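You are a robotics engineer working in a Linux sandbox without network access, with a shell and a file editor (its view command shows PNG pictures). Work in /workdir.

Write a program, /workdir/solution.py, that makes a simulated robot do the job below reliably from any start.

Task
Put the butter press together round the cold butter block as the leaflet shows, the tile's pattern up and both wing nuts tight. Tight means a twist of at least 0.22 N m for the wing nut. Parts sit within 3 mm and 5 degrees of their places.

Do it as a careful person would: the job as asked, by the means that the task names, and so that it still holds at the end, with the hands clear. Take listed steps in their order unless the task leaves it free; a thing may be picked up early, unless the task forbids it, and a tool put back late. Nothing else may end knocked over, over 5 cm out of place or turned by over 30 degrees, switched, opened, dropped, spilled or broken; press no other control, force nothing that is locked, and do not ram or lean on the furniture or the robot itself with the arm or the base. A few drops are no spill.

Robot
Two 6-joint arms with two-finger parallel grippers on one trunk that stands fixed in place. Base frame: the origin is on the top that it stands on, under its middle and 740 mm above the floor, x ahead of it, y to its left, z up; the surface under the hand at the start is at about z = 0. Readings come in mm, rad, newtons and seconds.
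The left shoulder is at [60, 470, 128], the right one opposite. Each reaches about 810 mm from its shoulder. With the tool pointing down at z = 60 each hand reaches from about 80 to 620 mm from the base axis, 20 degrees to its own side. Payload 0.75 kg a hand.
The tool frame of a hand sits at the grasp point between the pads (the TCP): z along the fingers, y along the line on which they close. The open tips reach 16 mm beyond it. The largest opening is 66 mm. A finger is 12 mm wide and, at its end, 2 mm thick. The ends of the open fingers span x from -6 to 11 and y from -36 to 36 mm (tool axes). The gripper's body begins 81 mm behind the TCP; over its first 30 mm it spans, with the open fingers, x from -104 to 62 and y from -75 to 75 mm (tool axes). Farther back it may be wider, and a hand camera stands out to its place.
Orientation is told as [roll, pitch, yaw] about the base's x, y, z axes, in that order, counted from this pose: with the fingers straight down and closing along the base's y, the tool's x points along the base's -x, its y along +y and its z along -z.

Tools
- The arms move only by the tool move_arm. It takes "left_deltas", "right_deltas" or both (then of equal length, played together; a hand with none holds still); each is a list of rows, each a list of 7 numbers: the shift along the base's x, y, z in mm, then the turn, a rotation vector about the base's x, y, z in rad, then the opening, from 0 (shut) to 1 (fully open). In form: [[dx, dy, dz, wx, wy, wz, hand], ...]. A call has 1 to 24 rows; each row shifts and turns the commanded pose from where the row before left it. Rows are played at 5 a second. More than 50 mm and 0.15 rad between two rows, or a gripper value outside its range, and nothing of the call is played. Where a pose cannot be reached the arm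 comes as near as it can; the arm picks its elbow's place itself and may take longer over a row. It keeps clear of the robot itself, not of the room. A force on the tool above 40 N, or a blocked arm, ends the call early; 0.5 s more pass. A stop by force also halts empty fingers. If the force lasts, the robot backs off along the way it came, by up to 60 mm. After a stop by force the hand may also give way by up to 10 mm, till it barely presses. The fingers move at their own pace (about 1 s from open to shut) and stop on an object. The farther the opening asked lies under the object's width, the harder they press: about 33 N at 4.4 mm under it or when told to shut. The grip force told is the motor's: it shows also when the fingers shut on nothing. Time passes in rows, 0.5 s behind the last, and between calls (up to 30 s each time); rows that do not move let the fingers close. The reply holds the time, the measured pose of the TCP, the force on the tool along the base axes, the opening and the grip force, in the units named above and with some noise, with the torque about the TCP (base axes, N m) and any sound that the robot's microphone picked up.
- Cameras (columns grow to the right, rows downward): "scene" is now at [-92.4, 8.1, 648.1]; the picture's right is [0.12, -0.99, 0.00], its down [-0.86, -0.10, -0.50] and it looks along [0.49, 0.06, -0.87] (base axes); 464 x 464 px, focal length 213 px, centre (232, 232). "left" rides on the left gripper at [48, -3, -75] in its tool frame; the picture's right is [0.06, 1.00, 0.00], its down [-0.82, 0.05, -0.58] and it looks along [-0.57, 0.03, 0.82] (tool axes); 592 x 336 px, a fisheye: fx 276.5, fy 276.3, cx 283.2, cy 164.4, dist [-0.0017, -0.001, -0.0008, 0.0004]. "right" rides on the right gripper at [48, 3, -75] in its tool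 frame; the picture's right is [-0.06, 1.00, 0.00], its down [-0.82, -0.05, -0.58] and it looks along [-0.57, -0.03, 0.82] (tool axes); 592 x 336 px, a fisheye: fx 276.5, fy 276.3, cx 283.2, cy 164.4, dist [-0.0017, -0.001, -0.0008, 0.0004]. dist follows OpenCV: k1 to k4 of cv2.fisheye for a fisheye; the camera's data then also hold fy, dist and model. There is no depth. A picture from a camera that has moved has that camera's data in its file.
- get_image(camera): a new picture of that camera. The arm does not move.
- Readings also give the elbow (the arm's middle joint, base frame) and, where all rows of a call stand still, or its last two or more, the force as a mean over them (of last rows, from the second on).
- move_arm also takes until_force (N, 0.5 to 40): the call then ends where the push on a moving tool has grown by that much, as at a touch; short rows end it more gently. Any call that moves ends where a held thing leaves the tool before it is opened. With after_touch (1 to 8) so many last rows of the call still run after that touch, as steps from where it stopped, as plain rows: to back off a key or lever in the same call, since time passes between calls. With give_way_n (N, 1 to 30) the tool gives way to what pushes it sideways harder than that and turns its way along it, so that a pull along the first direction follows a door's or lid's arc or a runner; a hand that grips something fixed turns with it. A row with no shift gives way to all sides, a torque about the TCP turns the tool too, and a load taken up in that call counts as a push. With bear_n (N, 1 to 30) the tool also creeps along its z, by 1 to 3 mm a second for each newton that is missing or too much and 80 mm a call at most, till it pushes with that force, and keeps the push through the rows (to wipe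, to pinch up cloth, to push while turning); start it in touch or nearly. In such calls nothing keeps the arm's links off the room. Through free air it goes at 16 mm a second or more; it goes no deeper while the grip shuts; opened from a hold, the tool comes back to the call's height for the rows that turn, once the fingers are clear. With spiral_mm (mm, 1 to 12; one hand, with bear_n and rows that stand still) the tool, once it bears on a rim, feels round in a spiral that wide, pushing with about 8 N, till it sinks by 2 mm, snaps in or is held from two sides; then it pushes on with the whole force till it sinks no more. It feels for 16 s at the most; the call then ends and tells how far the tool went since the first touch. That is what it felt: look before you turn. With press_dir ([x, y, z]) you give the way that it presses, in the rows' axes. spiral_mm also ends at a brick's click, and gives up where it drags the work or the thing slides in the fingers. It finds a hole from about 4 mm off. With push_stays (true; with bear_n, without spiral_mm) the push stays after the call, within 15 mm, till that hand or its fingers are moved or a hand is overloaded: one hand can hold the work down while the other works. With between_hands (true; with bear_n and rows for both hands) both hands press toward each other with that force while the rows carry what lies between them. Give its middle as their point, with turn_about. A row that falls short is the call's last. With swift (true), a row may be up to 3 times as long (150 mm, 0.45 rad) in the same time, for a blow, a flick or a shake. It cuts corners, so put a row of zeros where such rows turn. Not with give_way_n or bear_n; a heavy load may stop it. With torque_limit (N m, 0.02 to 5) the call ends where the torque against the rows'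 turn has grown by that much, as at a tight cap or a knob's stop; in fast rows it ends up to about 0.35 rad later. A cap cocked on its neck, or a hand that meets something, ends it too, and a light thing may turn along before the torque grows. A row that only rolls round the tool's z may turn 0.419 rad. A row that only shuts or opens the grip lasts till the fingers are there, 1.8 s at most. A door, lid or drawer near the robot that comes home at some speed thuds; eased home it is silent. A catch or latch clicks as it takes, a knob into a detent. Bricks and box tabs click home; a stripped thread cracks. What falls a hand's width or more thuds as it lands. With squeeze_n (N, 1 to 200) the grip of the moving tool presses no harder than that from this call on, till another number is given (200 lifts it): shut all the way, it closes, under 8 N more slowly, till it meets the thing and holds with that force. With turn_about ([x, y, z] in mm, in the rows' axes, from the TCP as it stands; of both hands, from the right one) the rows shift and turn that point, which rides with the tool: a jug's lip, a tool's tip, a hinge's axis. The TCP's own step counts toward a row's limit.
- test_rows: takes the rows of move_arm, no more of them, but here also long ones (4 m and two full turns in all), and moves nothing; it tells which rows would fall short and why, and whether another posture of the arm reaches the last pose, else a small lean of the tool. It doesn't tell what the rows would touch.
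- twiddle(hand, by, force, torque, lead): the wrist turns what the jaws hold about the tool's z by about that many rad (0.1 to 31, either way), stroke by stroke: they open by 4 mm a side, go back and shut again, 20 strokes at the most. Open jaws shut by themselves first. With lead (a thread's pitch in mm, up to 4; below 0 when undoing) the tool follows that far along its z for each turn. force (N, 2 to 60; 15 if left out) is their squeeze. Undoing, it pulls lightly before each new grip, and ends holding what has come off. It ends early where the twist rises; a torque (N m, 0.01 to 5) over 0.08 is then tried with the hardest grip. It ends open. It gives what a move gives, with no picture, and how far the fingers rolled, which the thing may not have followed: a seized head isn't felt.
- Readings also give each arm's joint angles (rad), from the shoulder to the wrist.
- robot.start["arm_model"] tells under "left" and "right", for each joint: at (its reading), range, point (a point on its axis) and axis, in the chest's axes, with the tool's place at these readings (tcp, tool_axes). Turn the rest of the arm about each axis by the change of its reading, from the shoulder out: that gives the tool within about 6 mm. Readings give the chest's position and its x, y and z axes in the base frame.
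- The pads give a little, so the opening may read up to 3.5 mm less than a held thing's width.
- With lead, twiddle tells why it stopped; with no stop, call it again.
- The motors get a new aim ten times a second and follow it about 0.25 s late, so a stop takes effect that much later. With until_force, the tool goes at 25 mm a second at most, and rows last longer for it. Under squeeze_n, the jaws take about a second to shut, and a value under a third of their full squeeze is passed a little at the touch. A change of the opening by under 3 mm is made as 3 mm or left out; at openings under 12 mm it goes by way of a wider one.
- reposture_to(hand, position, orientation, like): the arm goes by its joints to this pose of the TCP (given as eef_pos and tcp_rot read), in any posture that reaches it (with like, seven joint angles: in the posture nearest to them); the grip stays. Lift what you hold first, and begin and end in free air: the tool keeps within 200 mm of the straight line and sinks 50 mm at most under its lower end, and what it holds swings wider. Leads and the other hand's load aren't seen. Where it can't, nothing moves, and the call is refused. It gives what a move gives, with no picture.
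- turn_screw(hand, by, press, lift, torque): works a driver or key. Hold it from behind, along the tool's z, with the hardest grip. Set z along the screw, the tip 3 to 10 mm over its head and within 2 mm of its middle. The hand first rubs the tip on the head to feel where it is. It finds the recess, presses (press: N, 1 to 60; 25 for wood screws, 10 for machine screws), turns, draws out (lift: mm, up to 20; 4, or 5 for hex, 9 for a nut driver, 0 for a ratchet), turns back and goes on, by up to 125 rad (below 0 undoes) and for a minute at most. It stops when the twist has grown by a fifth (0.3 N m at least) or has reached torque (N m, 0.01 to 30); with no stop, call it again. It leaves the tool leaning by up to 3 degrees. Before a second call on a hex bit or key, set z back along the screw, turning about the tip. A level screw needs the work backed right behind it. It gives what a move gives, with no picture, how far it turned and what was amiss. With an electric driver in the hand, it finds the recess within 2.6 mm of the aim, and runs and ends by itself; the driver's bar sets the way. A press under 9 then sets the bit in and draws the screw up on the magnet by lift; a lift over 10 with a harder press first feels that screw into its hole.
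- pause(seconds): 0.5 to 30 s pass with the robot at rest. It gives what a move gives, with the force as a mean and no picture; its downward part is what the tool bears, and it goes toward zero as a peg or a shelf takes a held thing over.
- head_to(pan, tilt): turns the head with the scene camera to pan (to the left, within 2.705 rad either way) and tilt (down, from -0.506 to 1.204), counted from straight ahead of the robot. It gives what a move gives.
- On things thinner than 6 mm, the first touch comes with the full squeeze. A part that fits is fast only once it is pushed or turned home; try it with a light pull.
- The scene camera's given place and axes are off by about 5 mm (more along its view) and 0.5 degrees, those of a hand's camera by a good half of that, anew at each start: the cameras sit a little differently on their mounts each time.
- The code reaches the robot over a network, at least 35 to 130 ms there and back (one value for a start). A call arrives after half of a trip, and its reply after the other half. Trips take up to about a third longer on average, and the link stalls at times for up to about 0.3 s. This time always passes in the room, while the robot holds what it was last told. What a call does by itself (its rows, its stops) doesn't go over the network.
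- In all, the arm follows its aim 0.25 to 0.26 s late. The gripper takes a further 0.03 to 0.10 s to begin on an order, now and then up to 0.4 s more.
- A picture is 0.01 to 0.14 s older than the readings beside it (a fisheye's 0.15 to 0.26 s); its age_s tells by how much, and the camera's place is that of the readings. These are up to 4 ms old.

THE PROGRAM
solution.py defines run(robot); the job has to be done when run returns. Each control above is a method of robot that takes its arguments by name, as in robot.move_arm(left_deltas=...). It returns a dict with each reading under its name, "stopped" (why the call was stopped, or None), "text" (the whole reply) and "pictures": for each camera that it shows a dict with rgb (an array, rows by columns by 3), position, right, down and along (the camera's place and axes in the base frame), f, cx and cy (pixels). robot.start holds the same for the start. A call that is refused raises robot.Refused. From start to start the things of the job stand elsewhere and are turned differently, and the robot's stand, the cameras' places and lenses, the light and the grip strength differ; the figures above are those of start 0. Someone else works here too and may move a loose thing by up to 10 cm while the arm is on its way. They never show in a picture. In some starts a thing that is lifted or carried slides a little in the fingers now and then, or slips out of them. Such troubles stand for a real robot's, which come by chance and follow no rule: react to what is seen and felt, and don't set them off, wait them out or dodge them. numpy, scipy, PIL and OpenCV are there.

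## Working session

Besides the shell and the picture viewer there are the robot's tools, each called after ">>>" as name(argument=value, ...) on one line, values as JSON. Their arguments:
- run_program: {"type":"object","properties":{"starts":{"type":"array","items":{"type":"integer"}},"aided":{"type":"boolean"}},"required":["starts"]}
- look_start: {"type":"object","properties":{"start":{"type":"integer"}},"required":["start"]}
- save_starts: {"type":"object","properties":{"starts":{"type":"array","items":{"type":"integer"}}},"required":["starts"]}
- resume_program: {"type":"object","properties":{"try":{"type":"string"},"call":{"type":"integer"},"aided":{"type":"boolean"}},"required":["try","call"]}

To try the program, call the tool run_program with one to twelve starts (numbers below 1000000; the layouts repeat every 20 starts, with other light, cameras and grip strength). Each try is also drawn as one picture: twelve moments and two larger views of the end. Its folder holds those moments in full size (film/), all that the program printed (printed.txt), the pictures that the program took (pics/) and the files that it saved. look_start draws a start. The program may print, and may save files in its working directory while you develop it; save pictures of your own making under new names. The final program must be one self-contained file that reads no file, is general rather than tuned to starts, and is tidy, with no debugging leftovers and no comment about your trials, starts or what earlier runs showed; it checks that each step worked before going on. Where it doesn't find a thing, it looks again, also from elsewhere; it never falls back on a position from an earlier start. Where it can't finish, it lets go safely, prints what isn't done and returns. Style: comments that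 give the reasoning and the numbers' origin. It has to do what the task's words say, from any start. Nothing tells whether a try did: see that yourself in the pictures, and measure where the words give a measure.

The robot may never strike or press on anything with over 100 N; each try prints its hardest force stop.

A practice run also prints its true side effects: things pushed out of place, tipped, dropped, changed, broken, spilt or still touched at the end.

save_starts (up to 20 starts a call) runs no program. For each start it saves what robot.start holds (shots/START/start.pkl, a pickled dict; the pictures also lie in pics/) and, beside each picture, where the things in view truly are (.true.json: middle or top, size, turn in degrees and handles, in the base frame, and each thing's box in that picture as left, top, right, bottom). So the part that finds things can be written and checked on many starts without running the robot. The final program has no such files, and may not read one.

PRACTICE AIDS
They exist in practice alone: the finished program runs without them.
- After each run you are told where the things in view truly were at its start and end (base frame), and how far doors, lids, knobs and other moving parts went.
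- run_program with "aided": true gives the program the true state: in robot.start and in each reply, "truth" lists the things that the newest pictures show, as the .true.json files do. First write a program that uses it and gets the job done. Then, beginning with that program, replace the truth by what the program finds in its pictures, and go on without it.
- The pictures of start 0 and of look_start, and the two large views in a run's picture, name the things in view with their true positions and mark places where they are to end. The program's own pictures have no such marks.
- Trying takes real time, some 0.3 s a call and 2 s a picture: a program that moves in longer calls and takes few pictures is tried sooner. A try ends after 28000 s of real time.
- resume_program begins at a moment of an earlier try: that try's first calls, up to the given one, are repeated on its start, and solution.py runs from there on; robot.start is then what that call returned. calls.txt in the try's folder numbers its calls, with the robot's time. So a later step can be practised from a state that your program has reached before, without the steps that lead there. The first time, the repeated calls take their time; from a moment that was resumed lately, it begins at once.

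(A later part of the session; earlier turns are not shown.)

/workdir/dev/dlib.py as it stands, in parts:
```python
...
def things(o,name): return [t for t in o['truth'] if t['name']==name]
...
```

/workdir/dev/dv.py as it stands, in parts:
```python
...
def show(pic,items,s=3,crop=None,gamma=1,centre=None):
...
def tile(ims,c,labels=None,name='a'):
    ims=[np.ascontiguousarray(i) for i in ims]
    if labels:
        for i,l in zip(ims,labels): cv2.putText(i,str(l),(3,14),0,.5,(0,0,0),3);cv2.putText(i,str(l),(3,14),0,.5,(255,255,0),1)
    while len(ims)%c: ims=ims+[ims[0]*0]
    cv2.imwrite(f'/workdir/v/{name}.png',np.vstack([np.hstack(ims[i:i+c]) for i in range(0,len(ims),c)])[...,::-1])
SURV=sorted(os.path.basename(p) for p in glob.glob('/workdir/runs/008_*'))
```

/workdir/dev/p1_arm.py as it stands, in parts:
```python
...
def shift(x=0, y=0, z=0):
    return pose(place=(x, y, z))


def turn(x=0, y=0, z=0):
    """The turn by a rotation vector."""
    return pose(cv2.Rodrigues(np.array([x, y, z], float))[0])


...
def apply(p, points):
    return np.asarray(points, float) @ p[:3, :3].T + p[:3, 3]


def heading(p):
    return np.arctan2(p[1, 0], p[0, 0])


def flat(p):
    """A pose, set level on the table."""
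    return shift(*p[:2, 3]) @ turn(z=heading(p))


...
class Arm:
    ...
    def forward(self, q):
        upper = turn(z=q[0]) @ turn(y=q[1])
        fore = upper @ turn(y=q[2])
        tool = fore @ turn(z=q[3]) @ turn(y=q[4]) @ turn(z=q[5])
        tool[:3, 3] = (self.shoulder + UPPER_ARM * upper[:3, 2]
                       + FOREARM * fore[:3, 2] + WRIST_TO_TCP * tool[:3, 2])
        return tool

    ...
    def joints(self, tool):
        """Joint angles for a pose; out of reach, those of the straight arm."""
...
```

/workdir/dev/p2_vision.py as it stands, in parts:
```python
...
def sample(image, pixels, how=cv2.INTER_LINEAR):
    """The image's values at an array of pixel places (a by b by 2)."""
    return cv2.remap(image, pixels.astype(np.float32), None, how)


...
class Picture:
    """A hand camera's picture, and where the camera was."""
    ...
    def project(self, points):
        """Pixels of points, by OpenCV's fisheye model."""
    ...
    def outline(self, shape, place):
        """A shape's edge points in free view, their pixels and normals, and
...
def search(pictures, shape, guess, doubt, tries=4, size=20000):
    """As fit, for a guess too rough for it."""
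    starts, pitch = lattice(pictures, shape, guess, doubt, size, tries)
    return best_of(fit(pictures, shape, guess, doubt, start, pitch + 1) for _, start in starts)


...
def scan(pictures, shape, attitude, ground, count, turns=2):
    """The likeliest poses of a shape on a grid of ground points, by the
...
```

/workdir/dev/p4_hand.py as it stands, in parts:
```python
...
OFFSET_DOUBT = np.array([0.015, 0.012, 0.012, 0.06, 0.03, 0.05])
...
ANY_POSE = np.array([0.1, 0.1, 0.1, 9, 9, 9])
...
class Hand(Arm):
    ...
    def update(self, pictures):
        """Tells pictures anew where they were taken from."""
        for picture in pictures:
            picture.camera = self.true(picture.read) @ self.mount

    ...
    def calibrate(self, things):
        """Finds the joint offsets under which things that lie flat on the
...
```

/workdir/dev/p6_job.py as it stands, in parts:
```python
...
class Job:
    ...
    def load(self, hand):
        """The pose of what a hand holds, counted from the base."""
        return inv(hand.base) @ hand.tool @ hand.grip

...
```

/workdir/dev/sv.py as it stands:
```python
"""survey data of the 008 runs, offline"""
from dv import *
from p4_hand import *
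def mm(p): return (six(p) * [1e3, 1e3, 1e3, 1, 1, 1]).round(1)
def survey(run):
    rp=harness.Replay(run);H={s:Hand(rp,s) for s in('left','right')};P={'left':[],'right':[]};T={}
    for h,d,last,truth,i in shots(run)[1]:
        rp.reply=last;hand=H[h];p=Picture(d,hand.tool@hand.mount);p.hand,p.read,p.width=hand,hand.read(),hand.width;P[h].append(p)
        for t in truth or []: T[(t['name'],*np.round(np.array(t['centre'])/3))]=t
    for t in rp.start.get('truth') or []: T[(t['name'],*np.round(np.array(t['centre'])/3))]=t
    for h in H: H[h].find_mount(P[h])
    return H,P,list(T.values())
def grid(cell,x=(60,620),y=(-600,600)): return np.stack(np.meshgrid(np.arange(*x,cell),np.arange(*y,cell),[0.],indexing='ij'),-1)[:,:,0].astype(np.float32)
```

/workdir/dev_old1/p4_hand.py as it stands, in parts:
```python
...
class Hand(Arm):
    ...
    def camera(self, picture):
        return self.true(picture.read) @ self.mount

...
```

View /workdir/v/a.png

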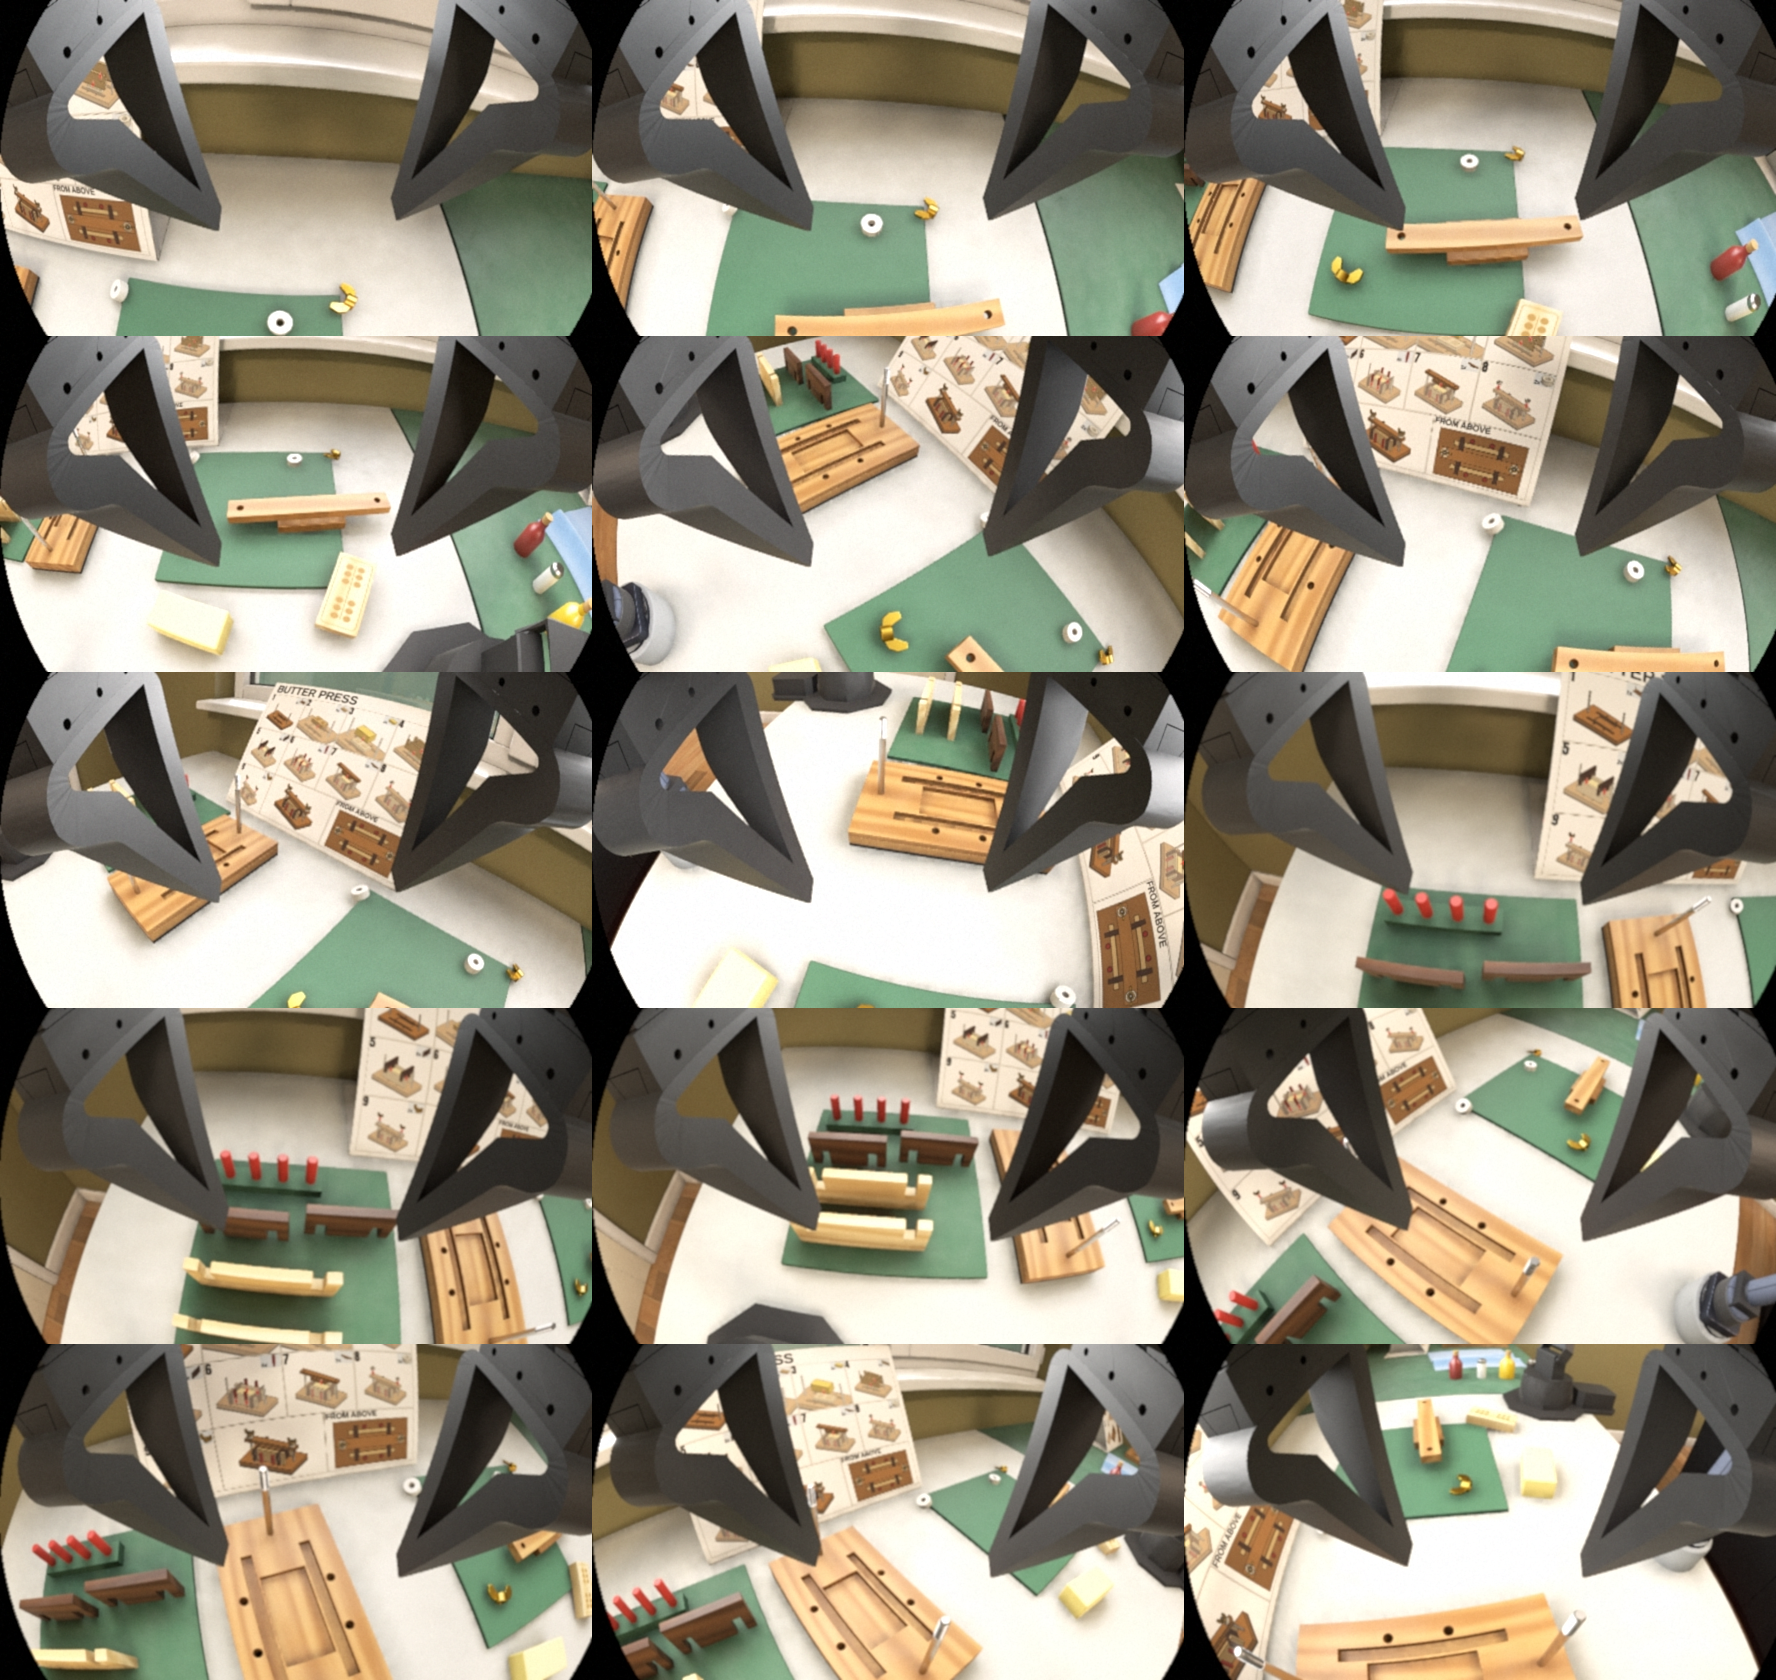

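View /workdir/v/b.png

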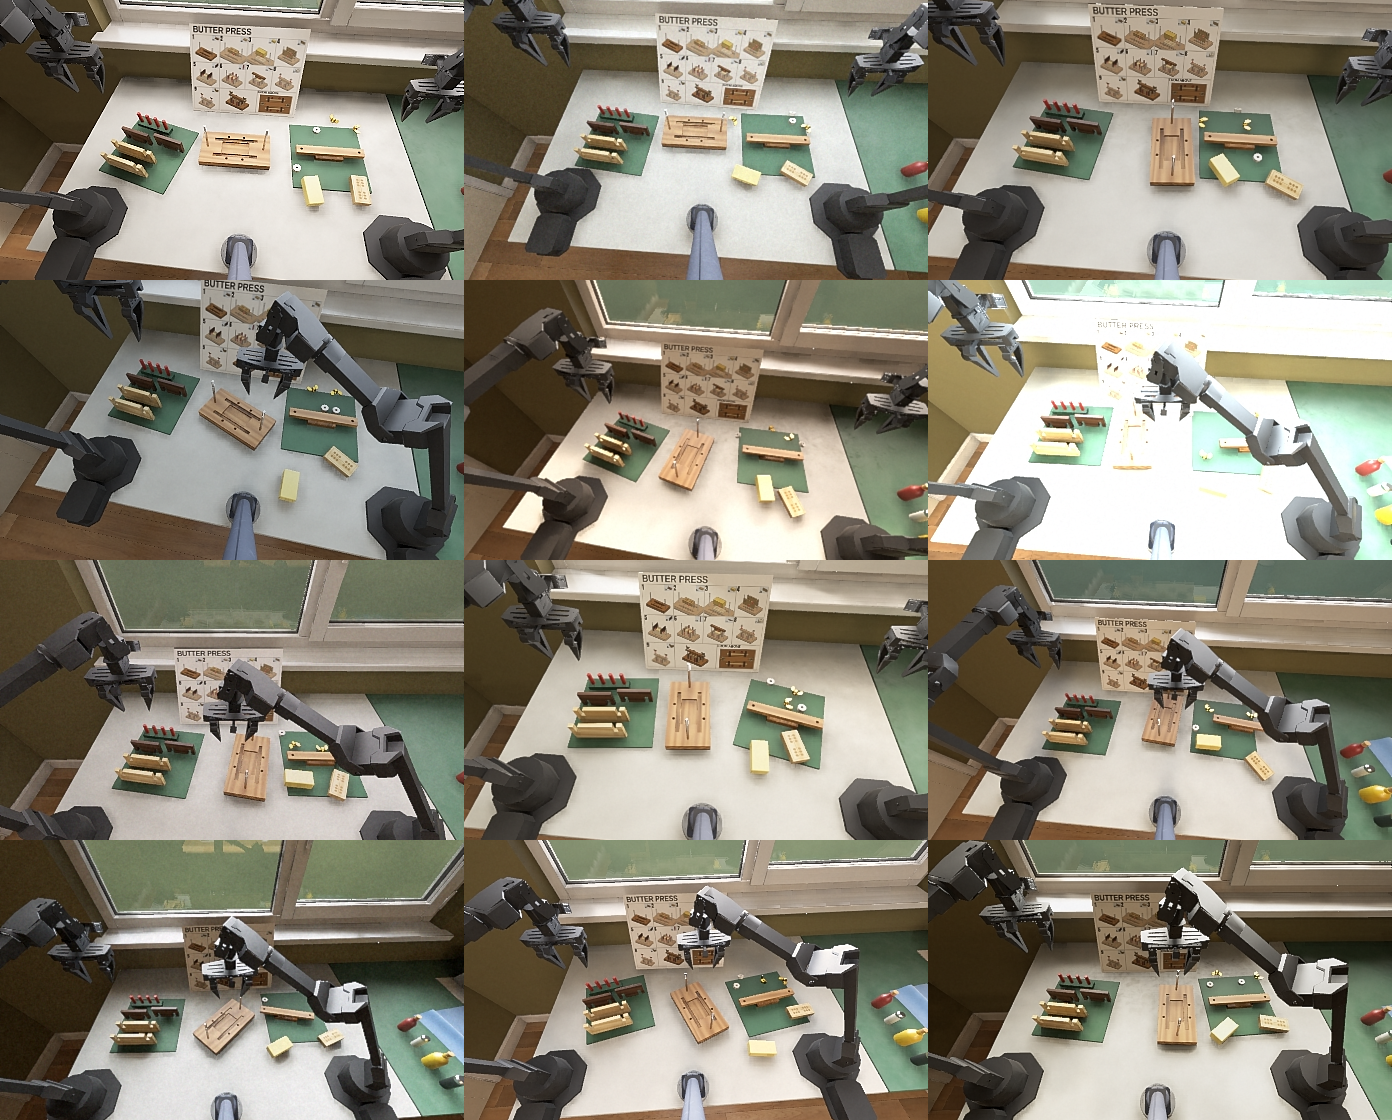

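```bash
cd /workdir/dev; cat > t35.py <<'E'
from sv import *
G=grid(4.)
def freely(p,shape,guess,doubt):
    return fit([p],shape,search([p],shape,guess,doubt).place,ANY_POSE)
def base_pairs(hand,pictures):
    hits=sorted(((*scan([p],BASE,np.eye(4),G,1)[0],p) for p in pictures),key=lambda h:-h[0])
    pairs=[];base=None;out=[]
    for m,place,p in hits:
        if base is None: found=freely(p,BASE,place,[.04,.04,.03,5,5,8])
        elif p.outline(BASE,base)[3]<.35: continue
        else: found=freely(p,BASE,base,[.015,.015,.025,7,7,3])
        out.append(f'{found.score:.2f}/{found.share:.1f}')
        if found.score>.58 and found.share>.3:
            pairs.append((p,found,p.camera))
            pr=[(q,f._replace(place=q.camera@inv(c)@f.place)) for q,f,c in pairs]
            base,=hand.calibrate([(BASE,pr)]);hand.update(pictures)
    return base,pairs,out
if __name__=='__main__':
  for run in SURV[:int(sys.argv[1])]:
    H,P,T=survey(run);tb=[t for t in T if 'base' in t['name']][0]
    for h in H:
        t0=time.time()
        base,pairs,out=base_pairs(H[h],P[h])
        print(run[-2:],h[0],*out,None if base is None else ((base[:2,3]-tb['centre'][:2]).round(0),round((np.degrees(heading(base))-tb['yaw']+90)%180-90,1)),(H[h].offsets*1e3).round(),round(time.time()-t0,1))
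E
python3 t35.py 10
```

```text
21 l 0.73/1.0 0.80/0.9 0.77/0.9 0.84/0.7 0.78/0.8 0.83/0.4 0.80/0.5 (array([-0., -1.]), np.float64(-0.1)) [ -0.   4. -11.  -3.  10.  14.] 2.4
21 r 0.73/0.9 0.77/0.6 0.79/0.8 0.78/0.6 0.83/0.6 0.81/0.5 (array([ 10., -11.]), np.float64(-1.6)) [ -0.   6.  -3. -81.  16.  31.] 2.2
25 l 0.74/0.8 0.69/0.8 0.75/0.3 0.79/0.7 0.66/0.8 0.82/0.5 0.76/0.6 (array([-1., -9.]), np.float64(-0.7)) [  0.  -3.  -6. -61. -24.  18.] 2.5
25 r 0.79/0.8 0.79/0.7 0.80/0.5 0.86/0.4 0.75/0.5 (array([ 24., -14.]), np.float64(-1.8)) [   0.    9.   -9. -110.   -1.  -17.] 1.5
26 l 0.86/0.8 0.85/0.8 0.89/0.7 0.81/0.8 0.83/0.7 0.85/0.6 (array([-1., -3.]), np.float64(-0.7)) [ -0.  -6.  -2. -21. -13. -34.] 1.8
26 r 0.83/0.9 0.84/0.9 0.77/0.8 0.80/0.8 0.83/0.6 0.86/0.6 (array([4., 4.]), np.float64(0.1)) [ -0.   2.  -6.  28. -31. -23.] 2.2
27 l 0.83/0.9 0.81/0.7 0.81/0.9 0.79/0.9 0.74/0.8 0.75/0.4 0.83/0.5 (array([ 1., -3.]), np.float64(-0.2)) [ -0.   1.  -8. -17.  -7.  28.] 2.3
27 r 0.81/0.9 0.76/0.8 0.84/0.7 0.75/0.7 0.75/0.6 0.87/0.6 (array([-10.,   8.]), np.float64(1.0)) [ 0. -7.  1. 60.  5. 25.] 1.9
29 l 0.78/0.8 0.75/0.8 0.65/1.0 0.72/0.5 0.69/0.8 0.68/0.6 (array([-1., -0.]), np.float64(0.1)) [-0.  1. -4.  1.  7. 36.] 2.2
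29 r 0.84/0.9 0.83/0.9 0.80/0.9 0.79/0.9 0.82/0.7 0.83/0.5 (array([-1.,  2.]), np.float64(0.2)) [  0.  -8.   6.  11. -13. -70.] 2.2
30 l 0.83/0.9 0.82/0.7 0.82/0.7 0.79/0.8 0.83/0.7 0.84/0.7 (array([-7., -4.]), np.float64(-0.4)) [  0.  -4.  -0. -30.  10.  19.] 2.0
30 r 0.84/1.0 0.86/0.8 0.85/0.8 0.87/0.6 0.81/0.6 0.88/0.5 (array([-1.,  2.]), np.float64(0.4)) [ -0.  -1.   5.  18. -14. -44.] 2.3
33 l 0.78/0.7 0.80/0.8 0.85/0.7 0.83/0.5 (array([ 8., 16.]), np.float64(0.7)) [  -0.    0.   14.  100.   14. -115.] 1.4
33 r 0.74/1.0 0.75/0.9 0.76/0.8 0.72/0.7 0.75/0.6 0.76/0.5 (array([ 8., -9.]), np.float64(-1.6)) [  0.   2.  -1. -60.  -2.   9.] 2.3
35 l 0.77/1.0 0.76/0.7 0.79/0.8 0.74/0.8 0.83/0.7 0.75/0.8 (array([14., -1.]), np.float64(0.1)) [ -0.  10. -18.  -1. -54. -45.] 2.2
35 r 0.82/0.9 0.85/0.8 0.88/0.7 0.81/0.9 0.79/0.9 0.84/0.6 (array([  9., -13.]), np.float64(-1.7)) [  0.   1.   6. -87.  16. -13.] 2.3
36 l 0.86/0.8 0.83/0.8 0.88/0.9 0.85/0.7 0.84/0.8 0.81/0.8 (array([-15., -14.]), np.float64(-1.5)) [   0.   -6.   -3. -103.   -6.  -73.] 2.2
36 r 0.86/0.8 0.78/1.0 0.88/0.6 0.78/0.9 0.85/0.7 0.81/0.7 (array([-12.,   5.]), np.float64(0.8)) [  0.  -3.  -1.  29.  45. -24.] 2.5
38 l 0.88/0.8 0.77/1.0 0.76/1.0 0.89/0.6 0.88/0.8 0.78/0.9 (array([-2., -3.]), np.float64(-0.5)) [ -0.   0.  -5. -11.   4. -32.] 2.6
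38 r 0.78/1.0 0.76/0.6 0.82/0.7 0.78/0.6 0.80/0.6 0.83/0.5 (array([ 2., -2.]), np.float64(-0.4)) [ -0.   1.  -5.  -6.   7. -17.] 2.1
```

```bash
cd /workdir/dev; cat > t36.py <<'E'
from sv import *
G=grid(4.)
Sighting=namedtuple('Sighting','hand joints local weight')
def sighting(picture,shape,found):
    play = np.diag(np.square([0.002] * 3 + [0.4] * 3))
    hand=picture.hand
    return Sighting(hand,hand.joints(picture.read), hand.mount @ inv(picture.camera) @ found.place @ shift(*shape.middle),
                  np.linalg.cholesky(np.linalg.inv(np.linalg.inv(found.told + 1e-3 * np.eye(6)) + play)).T)
def calibrate(hands,things):
    n=6*len(hands)
    def seen(view,x): return view.hand.forward(view.joints+x[:n].reshape(-1,6)[hands.index(view.hand)])@view.local
    start=np.r_[np.ravel([h.offsets for h in hands]),np.zeros(4*len(things))]
    first=[flat(seen(v[0],start)@shift(*-s.middle)) for s,v in things]
    def places(x): return [shift(*d[:3])@f@turn(z=d[3]) for f,d in zip(first,x[n:].reshape(-1,4))]
    def misses(x):
        r=[x[:n]/np.tile(OFFSET_DOUBT,len(hands)),x[n+2::4]]
        for (s,views),place in zip(things,places(x)):
            r+=[v.weight@six(inv(seen(v,x))@place@shift(*s.middle)) for v in views]
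        return np.concatenate(r)
    scale=np.r_[np.tile(OFFSET_DOUBT,len(hands)),[10,10,1,.03]*len(things)]
    res=least_squares(misses,start,x_scale=scale,loss='soft_l1',f_scale=2,max_nfev=30);x=res.x
    for h,o in zip(hands,x[:n].reshape(-1,6)): h.offsets=o
    calibrate.rms=np.sqrt(np.mean(res.fun**2))
    return places(x)
def freely(p,shape,guess,doubt):
    return fit([p],shape,search([p],shape,guess,doubt).place,ANY_POSE)
def base_views(hand,pictures,near=None):
    hits=sorted(((*scan([p],BASE,np.eye(4),G,1)[0],p) for p in pictures),key=lambda h:-h[0])
    views=[];base=None
    for m,place,p in hits:
        if base is None:
            if near is not None and np.cos(heading(inv(near)@place))<0: place=place@turn(z=np.pi)
            found=freely(p,BASE,place,[.04,.04,.03,5,5,8])
        elif p.outline(BASE,base)[3]<.35: continue
        else: found=freely(p,BASE,base,[.015,.015,.025,7,7,3])
        if found.score>.58 and found.share>.3:
            views.append(sighting(p,BASE,found))
            base,=calibrate([hand],[(BASE,views)]);hand.update(pictures)
    return base,views
def err(place,t,sym=180): return (place[:2,3]-t['centre'][:2]).round(0),float(round((np.degrees(heading(place))-t['yaw']+sym/2)%sym-sym/2,1))
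if __name__=='__main__':
  for run in SURV[:int(sys.argv[1])]:
    H,P,T=survey(run);tb=[t for t in T if 'base' in t['name']][0];t0=time.time()
    base,V=base_views(H['right'],P['right']);r1=calibrate.rms;_,W=base_views(H['left'],P['left'],base);r2=calibrate.rms
    hands=list(H.values());base,=calibrate(hands,[(BASE,V+W)])
    for h in H: H[h].update(P[h])
    print(run[-2:],*err(base,tb),np.round([r1,r2,calibrate.rms],2),[(h.offsets*1e3).round() for h in hands],round(time.time()-t0,1))
    for h in H:
        g=G[:,G[0,:,1]*np.sign(H[h].shoulder[1])>100]
        (m,place),(m2,_)=scan(P[h],MAT,np.eye(4),g,2)
        f=search(P[h],MAT,place,[.002,.002,.03,4,4,1]);fs=[freely(p,MAT,f.place,[.005,.005,.005,2,2,2]) for p in P[h]]
        print('   mat',h,round(m,2),round(m2,2),round(f.score,2),mm(f.place),*[f'{q.score:.2f}/{q.share:.1f}' for q in fs],[err(f.place,t) for t in T if 'green' in t['name'] and h=='left'])
    pickle.dump(([h.offsets for h in hands],base),open(f'/workdir/v/cal{run[-2:]}.pkl','wb'))
E
python3 t36.py 10
```

```text
21 [-2. -3.] -0.3 [0.97 1.05 1.11] [array([ -5.,   6., -11.,  -3.,   8.,  13.]), array([ 25.,   9.,  -7., -81.,  16.,  32.])] 5.2
   mat left 0.53 0.37 0.8 [   2.1   -1.8 1468.2  298.4  344.5   -1.5] 0.97/0.4 0.86/0.5 0.85/0.7 0.91/0.4 0.92/0.5 0.84/0.3 0.00/0.0 [(array([-1., -2.]), 0.1), (array([-22., 617.]), -5.9)]
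   mat right 0.5 0.35 0.73 [   3.2   -1.6 1568.2  316.4 -275.6   -2.4] 0.68/0.1 0.86/0.4 0.86/0.6 0.71/0.9 0.92/0.4 0.87/0.5 0.93/0.4 0.00/0.0 []
25 [ 4. -4.] 0.2 [0.84 1.11 1.04] [array([ 16.,  -3.,  -6., -61., -24.,  18.]), array([  34.,    9.,   -9., -110.,   -1.,  -17.])] 4.4
   mat left 0.58 0.41 0.76 [   2.3   -2.6 1588.4  365.5  359.8   -0.6] 0.93/0.5 0.81/0.6 0.72/0.9 0.87/0.4 0.77/0.4 0.89/0.4 0.00/0.0 [(array([ 5., -4.]), 0.0)]
   mat right 0.41 0.32 0.73 [  -6.2   -4.  1565.8  372.  -226.8   -2.9] 0.88/0.4 0.87/0.4 0.81/0.6 0.80/0.8 0.95/0.5 0.88/0.5 0.90/0.4 0.89/0.3 []
26 [6. 1.] -0.2 [0.79 0.94 0.96] [array([ 13.,  -8.,   3., -20., -15., -32.]), array([ -6.,  -0.,  -3.,  28., -31., -24.])] 4.6
   mat left 0.61 0.41 0.77 [  -3.1   -7.8 1451.1  350.4  276.     0.7] 0.96/0.5 0.87/0.5 0.94/0.8 0.87/0.5 0.88/0.5 0.87/0.4 0.00/0.0 [(array([3., 1.]), 0.1), (array([  3., 582.]), -5.9)]
   mat right 0.55 0.31 0.71 [  -0.4    2.9 1561.3  352.3 -304.8   -1.3] 0.85/0.3 0.82/0.5 0.76/0.9 0.79/0.8 0.81/0.5 0.79/0.4 0.86/0.3 0.00/0.0 []
27 [ 2. -1.] -0.1 [0.59 0.9  0.98] [array([  5.,  -2.,  -3., -16.,  -8.,  29.]), array([-26., -11.,   8.,  59.,   3.,  21.])] 4.6
   mat left 0.58 0.42 0.78 [  -2.7   -9.2 1654.7  340.2  308.4    0. ] 0.95/0.5 0.92/0.5 0.82/0.9 0.90/0.4 0.84/0.5 0.85/0.3 0.00/0.0 []
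   mat right 0.48 0.38 0.76 [  -5.2    0.5 1326.7  346.8 -236.3   -1.4] 0.91/0.3 0.85/0.5 0.79/0.8 0.85/0.7 0.85/0.4 0.92/0.5 0.85/0.4 0.97/0.1 []
29 [-0.  1.] 0.2 [0.79 1.07 0.97] [array([ 3., -0., -2.,  1.,  7., 37.]), array([ -2.,  -9.,   7.,  11., -13., -71.])] 4.4
   mat left 0.61 0.39 0.76 [  -0.8   -0.5 1535.3  360.6  318.1   -2.1] 0.92/0.5 0.85/0.6 0.83/0.9 0.89/0.4 0.75/0.5 0.87/0.4 0.00/0.0 [(array([ -9., 640.]), -2.0), (array([-1.,  1.]), -0.0)]
   mat right 0.49 0.27 0.7 [  -3.2   -0.8 1571.6  370.4 -320.7   -1.7] 0.83/0.4 0.84/0.5 0.67/0.9 0.71/0.7 0.82/0.5 0.74/0.4 0.86/0.3 0.00/0.0 []
30 [ 0. -0.] 0.3 [0.92 0.71 0.88] [array([ 14.,  -6.,   2., -29.,   9.,  19.]), array([ -3.,  -3.,   9.,  17., -15., -45.])] 4.2
   mat left 0.57 0.4 0.82 [  -5.    -7.3 1817.3  343.4  295.3   -0.7] 0.96/0.4 0.90/0.6 0.86/0.9 0.90/0.5 0.78/0.5 0.84/0.4 0.00/0.0 [(array([-2.,  0.]), 0.1)]
   mat right 0.55 0.3 0.76 [  -3.2   -1.1 1755.6  327.3 -324.5   -3. ] 0.83/0.2 0.81/0.5 0.92/0.7 0.93/0.9 0.89/0.4 0.86/0.5 0.94/0.4 0.00/0.0 []
33 [-5.  3.] 0.2 [0.96 0.91 1.26] [array([ -31.,   12.,    4.,   93.,   11., -134.]), array([ 33.,   6.,  -7., -59.,  -0.,   9.])] 4.1
   mat left 0.51 0.33 0.69 [   5.7    9.2 1470.3  333.4  251.1   -7.2] 0.96/0.4 0.92/0.5 0.91/0.8 0.84/0.5 0.86/0.5 0.79/0.5 0.97/0.3 []
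   mat right 0.49 0.28 0.7 [   8.2   -2.7 1768.3  337.7 -382.    -3.5] 0.75/0.3 0.88/0.5 0.78/0.7 0.87/0.9 0.95/0.3 0.88/0.5 0.90/0.3 0.00/0.0 []
35 [ 4. -8.] -1.0 [0.75 0.97 0.97] [array([-22.,  13., -23.,  -2., -53., -45.]), array([ 13.,   4.,   3., -86.,  15., -12.])] 5.0
   mat left 0.61 0.41 0.79 [   3.9   -0.8 1621.1  378.6  286.3   -2.3] 0.94/0.5 0.87/0.6 0.91/0.9 0.90/0.4 0.82/0.6 0.89/0.4 0.00/0.0 []
   mat right 0.5 0.29 0.7 [   1.4   -6.6 1508.5  357.2 -328.3   -2.7] 0.82/0.3 0.84/0.5 0.68/0.6 0.67/0.9 0.85/0.5 0.82/0.5 0.88/0.3 0.00/0.0 []
36 [-2. -5.] -0.4 [0.91 1.   1.46] [array([  29.,  -11.,    1., -101.,   -3.,  -70.]), array([-26., -11.,   8.,  27.,  46., -28.])] 4.9
   mat left 0.56 0.38 0.75 [  -2.1   -6.2 1365.8  344.2  281.2    0.5] 0.97/0.5 0.84/0.6 0.89/0.8 0.86/0.4 0.90/0.5 0.79/0.5 0.00/0.0 [(array([-32., 600.]), -9.7), (array([-1., -6.]), -0.7)]
   mat right 0.57 0.3 0.69 [  -1.6   -0.3 1519.5  367.9 -324.1   -0.2] 0.93/0.4 0.88/0.6 0.80/0.9 0.85/0.9 0.88/0.6 0.80/0.5 0.87/0.4 0.00/0.0 []
38 [ 1. -1.] -0.2 [0.55 0.63 0.59] [array([  5.,   0.,  -3., -11.,   3., -32.]), array([  3.,   1.,  -4.,  -6.,   7., -17.])] 4.7
   mat left 0.61 0.4 0.79 [  -7.7    6.4 1523.3  342.8  415.9   -0.5] 0.94/0.5 0.90/0.6 0.88/0.9 0.93/0.3 0.86/0.5 0.90/0.3 0.00/0.0 []
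   mat right 0.46 0.3 0.76 [  -3.6   -1.8 1568.8  369.3 -222.6   -1.3] 0.90/0.4 0.86/0.5 0.81/0.9 0.87/0.7 0.91/0.5 0.90/0.5 0.86/0.4 0.93/0.3 []
```

```bash
cd /workdir/dev; cat > t37.py <<'E'
from t36 import *
NAMES={'plunger bar':BAR,'pattern tile':TILE,'cold butter block':BUTTER,'long side board':LONG_BOARD,'short end board':END_BOARD,'red peg':PEG,'spacer collar':COLLAR,'wing nut':NUT}
def world(run):
    H,P,T=survey(run)
    base,V=base_views(H['right'],P['right']);_,W=base_views(H['left'],P['left'],base)
    hands=list(H.values());things=[(BASE,V+W)];base,=calibrate(hands,things)
    for h in H:
        H[h].update(P[h])
        g=G[:,G[0,:,1]*np.sign(H[h].shoulder[1])>100]
        (m,place),=scan(P[h],MAT,np.eye(4),g,1)
        f=search(P[h],MAT,place,[.002,.002,.03,4,4,1])
        fs=[(p,freely(p,MAT,f.place,[.005,.005,.005,2,2,2])) for p in P[h] if p.outline(MAT,f.place)[3]>.35]
        things.append((MAT,[sighting(p,MAT,q) for p,q in fs if q.score>.6]))
    base,*mats=calibrate(hands,things)
    for h in H: H[h].update(P[h])
    for h in P:
        for p in P[h]: p.hand=None;p.blurs={};del p.slopes
    return P,T,base,mats,calibrate.rms
def get(run):
    f=f'/workdir/v/w{run[-2:]}.pkl'
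    if not os.path.exists(f):
        w=world(run)
        pickle.dump(({h:[(p.data,p.camera,p.free) for p in w[0][h]] for h in w[0]},*w[1:]),open(f,'wb'))
    D,*rest=pickle.load(open(f,'rb'));P={}
    for h in D:
        P[h]=[]
        for d,c,fr in D[h]: p=Picture(d,c);p.free=fr;P[h].append(p)
    return P,*rest
def ground(mats,points):
    on = [np.all(np.abs(apply(inv(mat), points)[..., :2]) < MAT.points.max(0)[:2] + 1.5, -1) for mat in mats]
    return 8. * np.any(on, 0)
if __name__=='__main__':
  for run in SURV[:int(sys.argv[1])]:
    P,T,base,mats,rms=get(run);tb=[t for t in T if 'base' in t['name']][0]
    print(run[-2:],*err(base,tb),round(rms,2),[round(m[2,3],1) for m in mats])
    for name,shape,h,att in (('plunger bar',BAR,'right',np.eye(4)),('pattern tile',TILE,'right',np.eye(4)),('cold butter block',BUTTER,'right',np.eye(4)),('long side board',LONG_BOARD,'left',np.eye(4)),('short end board',END_BOARD,'left',np.eye(4)),('red peg',PEG,'left',np.eye(4)),('spacer collar',COLLAR,'right',np.eye(4)),('wing nut',NUT,'right',turn(x=np.pi/2))):
        g=grid(2.,(60,620),(-560,60) if h=='right' else (60,560));g[...,2]=ground(mats,g)
        t0=time.time();ts=[t for t in T if t['name']==name];out=[]
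        for m,place in scan(P[h],shape,att,g,{PEG:6,COLLAR:5,NUT:5}.get(shape,4),1 if shape is NUT else 2):
            c=apply(place,shape.middle);d=min([np.linalg.norm(c[:2]-t['centre'][:2]) for t in ts],default=999)
            out.append(f"{m:.2f}"+(f"/{d:.0f}" if d<20 else '*'))
        print('   ',name[:6],len(ts),*out,round(time.time()-t0,1))
E
python3 t37.py 5
```

```text
21 [-1. -3.] -0.2 1.13 [np.float64(-0.4), np.float64(-1.3)]
    plunge 1 0.74/3 0.55* 0.54* 0.49* 0.3
    patter 1 0.42/3 0.25* 0.25* 0.24/17 0.2
    cold b 1 0.57* 0.51* 0.48/3 0.46* 0.2
    long s 2 0.68/2 0.64/2 0.53* 0.52* 0.2
    short  2 0.70/1 0.69/3 0.66* 0.60* 0.1
    red pe 4 0.61/2 0.61/3 0.60/3 0.58/2 0.55* 0.52* 0.1
    spacer 2 0.84/3 0.50/4 0.40* 0.33* 0.32* 0.1
    wing n 2 0.56/3 0.43* 0.43/4 0.40* 0.38* 0.2
25 [ 4. -4.] 0.2 1.09 [np.float64(-0.1), np.float64(-1.9)]
    plunge 1 0.57/7 0.43/15 0.41* 0.39* 0.3
    patter 1 0.33/5 0.26* 0.24* 0.23* 0.2
    cold b 1 0.42* 0.40* 0.38* 0.37* 0.2
    long s 2 0.67/7 0.62/6 0.53* 0.51* 0.2
    short  2 0.68/7 0.67/8 0.58/20 0.56* 0.1
    red pe 4 0.50* 0.48* 0.48* 0.44* 0.44* 0.43/7 0.1
    spacer 2 0.80/4 0.33* 0.32/6 0.31* 0.30* 0.2
    wing n 2 0.64/6 0.39* 0.36* 0.36* 0.35* 0.2
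26 [8. 1.] -0.2 1.14 [np.float64(-0.0), np.float64(-1.0)]
    plunge 1 0.74/9 0.53* 0.53* 0.48* 0.3
    patter 1 0.50/9 0.31* 0.30/14 0.29* 0.2
    cold b 1 0.63* 0.58/9 0.55* 0.49* 0.2
    long s 2 0.72/6 0.68/4 0.56* 0.53* 0.2
    short  2 0.70/8 0.68/7 0.64* 0.60* 0.1
    red pe 4 0.54* 0.51/7 0.50* 0.50/9 0.49* 0.49/6 0.1
    spacer 2 0.62/8 0.40* 0.40* 0.39* 0.39* 0.2
    wing n 2 0.72/10 0.63/9 0.39* 0.35/12 0.35* 0.2
27 [ 3. -0.] -0.1 1.06 [np.float64(-0.3), np.float64(-0.8)]
    plunge 1 0.71/2 0.53* 0.52* 0.48* 0.3
    patter 1 0.50/1 0.32/19 0.29* 0.28* 0.2
    cold b 1 0.62* 0.47* 0.47* 0.45* 0.2
    long s 2 0.74/3 0.65/3 0.55* 0.54* 0.2
    short  2 0.77/4 0.73/4 0.68* 0.66* 0.1
    red pe 4 0.57* 0.52* 0.50* 0.49* 0.49* 0.48* 0.1
    spacer 2 0.83/1 0.56/3 0.44* 0.40* 0.39* 0.2
    wing n 2 0.69/2 0.51/2 0.39* 0.36* 0.36* 0.2
29 [1. 1.] 0.2 1.18 [np.float64(-1.7), np.float64(-0.2)]
    plunge 1 0.62/4 0.49* 0.46* 0.46* 0.3
    patter 1 0.40/2 0.29* 0.28* 0.27/20 0.2
    cold b 1 0.62* 0.54* 0.52/2 0.49* 0.2
    long s 2 0.72/1 0.68/1 0.55* 0.54* 0.2
    short  2 0.69/3 0.66* 0.63* 0.63/2 0.1
    red pe 4 0.54* 0.54* 0.51* 0.49* 0.44/3 0.44* 0.1
    spacer 2 0.71/3 0.46* 0.38* 0.35* 0.33* 0.1
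    wing n 2 0.47/5 0.36* 0.36* 0.35* 0.35* 0.2
```

```bash
cd /workdir/dev; cat > t38.py <<'E'
from t37 import *
rows={}
ims=[]
for run in SURV:
    P,T,base,mats,rms=get(run);tb=[t for t in T if 'base' in t['name']][0];d=np.r_[base[:2,3]-tb['centre'][:2],0]
    for name in ('table','mat','butter press base',*NAMES):
        h='left' if NAMES.get(name) in(LONG_BOARD,END_BOARD,PEG) else 'right'
        if name=='table': pts=np.array([[130,0,0],[150,50,0],[140,-60,0]])
        elif name=='mat': pts=apply(mats[1],[(x,y,8) for x in range(-110,111,20) for y in range(-110,111,20)])
        else:
            t=[t for t in T if t['name']==name]
            if not t: continue
            c=np.array(t[0]['centre'])+d
            if 'base' in name: c[2]=22
            pts=c+np.random.default_rng(0).uniform(-1,1,(60,3))*(3 if name=='red peg' else 8)+(0,0,15*(name=='red peg'))
        cols=[]
        for p in P[h]:
            u=p.project(pts);ok=sample(p.free,u[None],cv2.INTER_NEAREST)[0]>0
            cols+=list(sample(p.rgb,u[None])[0][ok])
        rows.setdefault(name,[]).append(np.median(cols,0).astype(int))
for n,v in rows.items(): print(f'{n[:9]:9}',*[f'{a[0]:3},{a[1]:3},{a[2]:3} ' for a in v])
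E
python3 t38.py
```

```text
table     229,227,224  254,252,245  238,229,217  243,236,227  215,213,210  197,192,180  254,254,254  253,254,254  208,202,194  220,223,221 
mat        92,113, 97  128,165,134  140,160,129  112,142,108  115,150,128   86,106, 82   83, 99, 79  129,168,133  116,148,122   93,120, 99 
butter pr 181,138, 97  241,186,118  229,168,110  230,173,105  212,170,122  177,128, 77  188,134, 91  217,172,112  208,163,111  179,136, 84 
plunger b 216,171,136  249,199,150  254,219,157  236,187,129  218,180,142  181,132, 81  222,158,102  249,210,135  226,189,145  190,154,112 
pattern t 254,250,212  254,246,193  254,253,227  254,241,202  232,213,175  229,197,136  254,234,178  255,254,240  247,225,184  221,205,162 
cold butt 251,238,169  254,254,238  254,254,240  254,254,219  234,229,190  254,250,184  254,254,254  254,254,254  245,236,196  236,233,201 
long side 158,129, 89  238,210,152  162,125, 82  173,140, 95  173,158,122  203,180,136  153,121, 81  187,145, 92  150,136,102  209,177,121 
short end  75, 53, 34  100, 68, 41   77, 47, 27   76, 49, 28   70, 48, 30   65, 41, 25   53, 32, 19   86, 52, 27   66, 43, 25   98, 72, 50 
red peg   109, 34, 26  165, 53, 40  146, 44, 36  152, 43, 31  143, 48, 42  125, 38, 30  104, 28, 21  127, 61, 46  110, 35, 28  134, 44, 34 
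spacer co 171,158,143  251,250,246  237,230,223  240,235,227  223,222,220  190,178,159  189,175,161  240,243,231  234,229,223  192,187,176 
wing nut   98, 85, 57  135,131, 85  189,170,118  192,168,100  160,141, 85   89, 83, 44   87, 71, 42  125,129, 87  159,136, 82  115, 93, 45 
```

```bash
cd /workdir/dev; cat > t39.py <<'E'
from t37 import *
ims=[]
for run in SURV:
    P,T,base,mats,rms=get(run)
    for name,k in (('cold butter block',2),('spacer collar',2)):
        ts=[t for t in T if t['name']==name]
        t=min(ts,key=lambda t:t['centre'][2])
        ps=[p for p in P['right'] if sample(p.free,p.project(np.array([t['centre']]))[None],cv2.INTER_NEAREST)[0,0]]
        ps.sort(key=lambda p:np.linalg.norm(p.camera[:3,3]-t['centre']))
        for p in (ps*2)[:k]: ims.append(show(p,[],2 if 'but' in name else 3,(230,170),centre=p.project(np.array(t['centre']))))
tile(ims,8)
E
python3 t39.py
```

```text
(no output)
```

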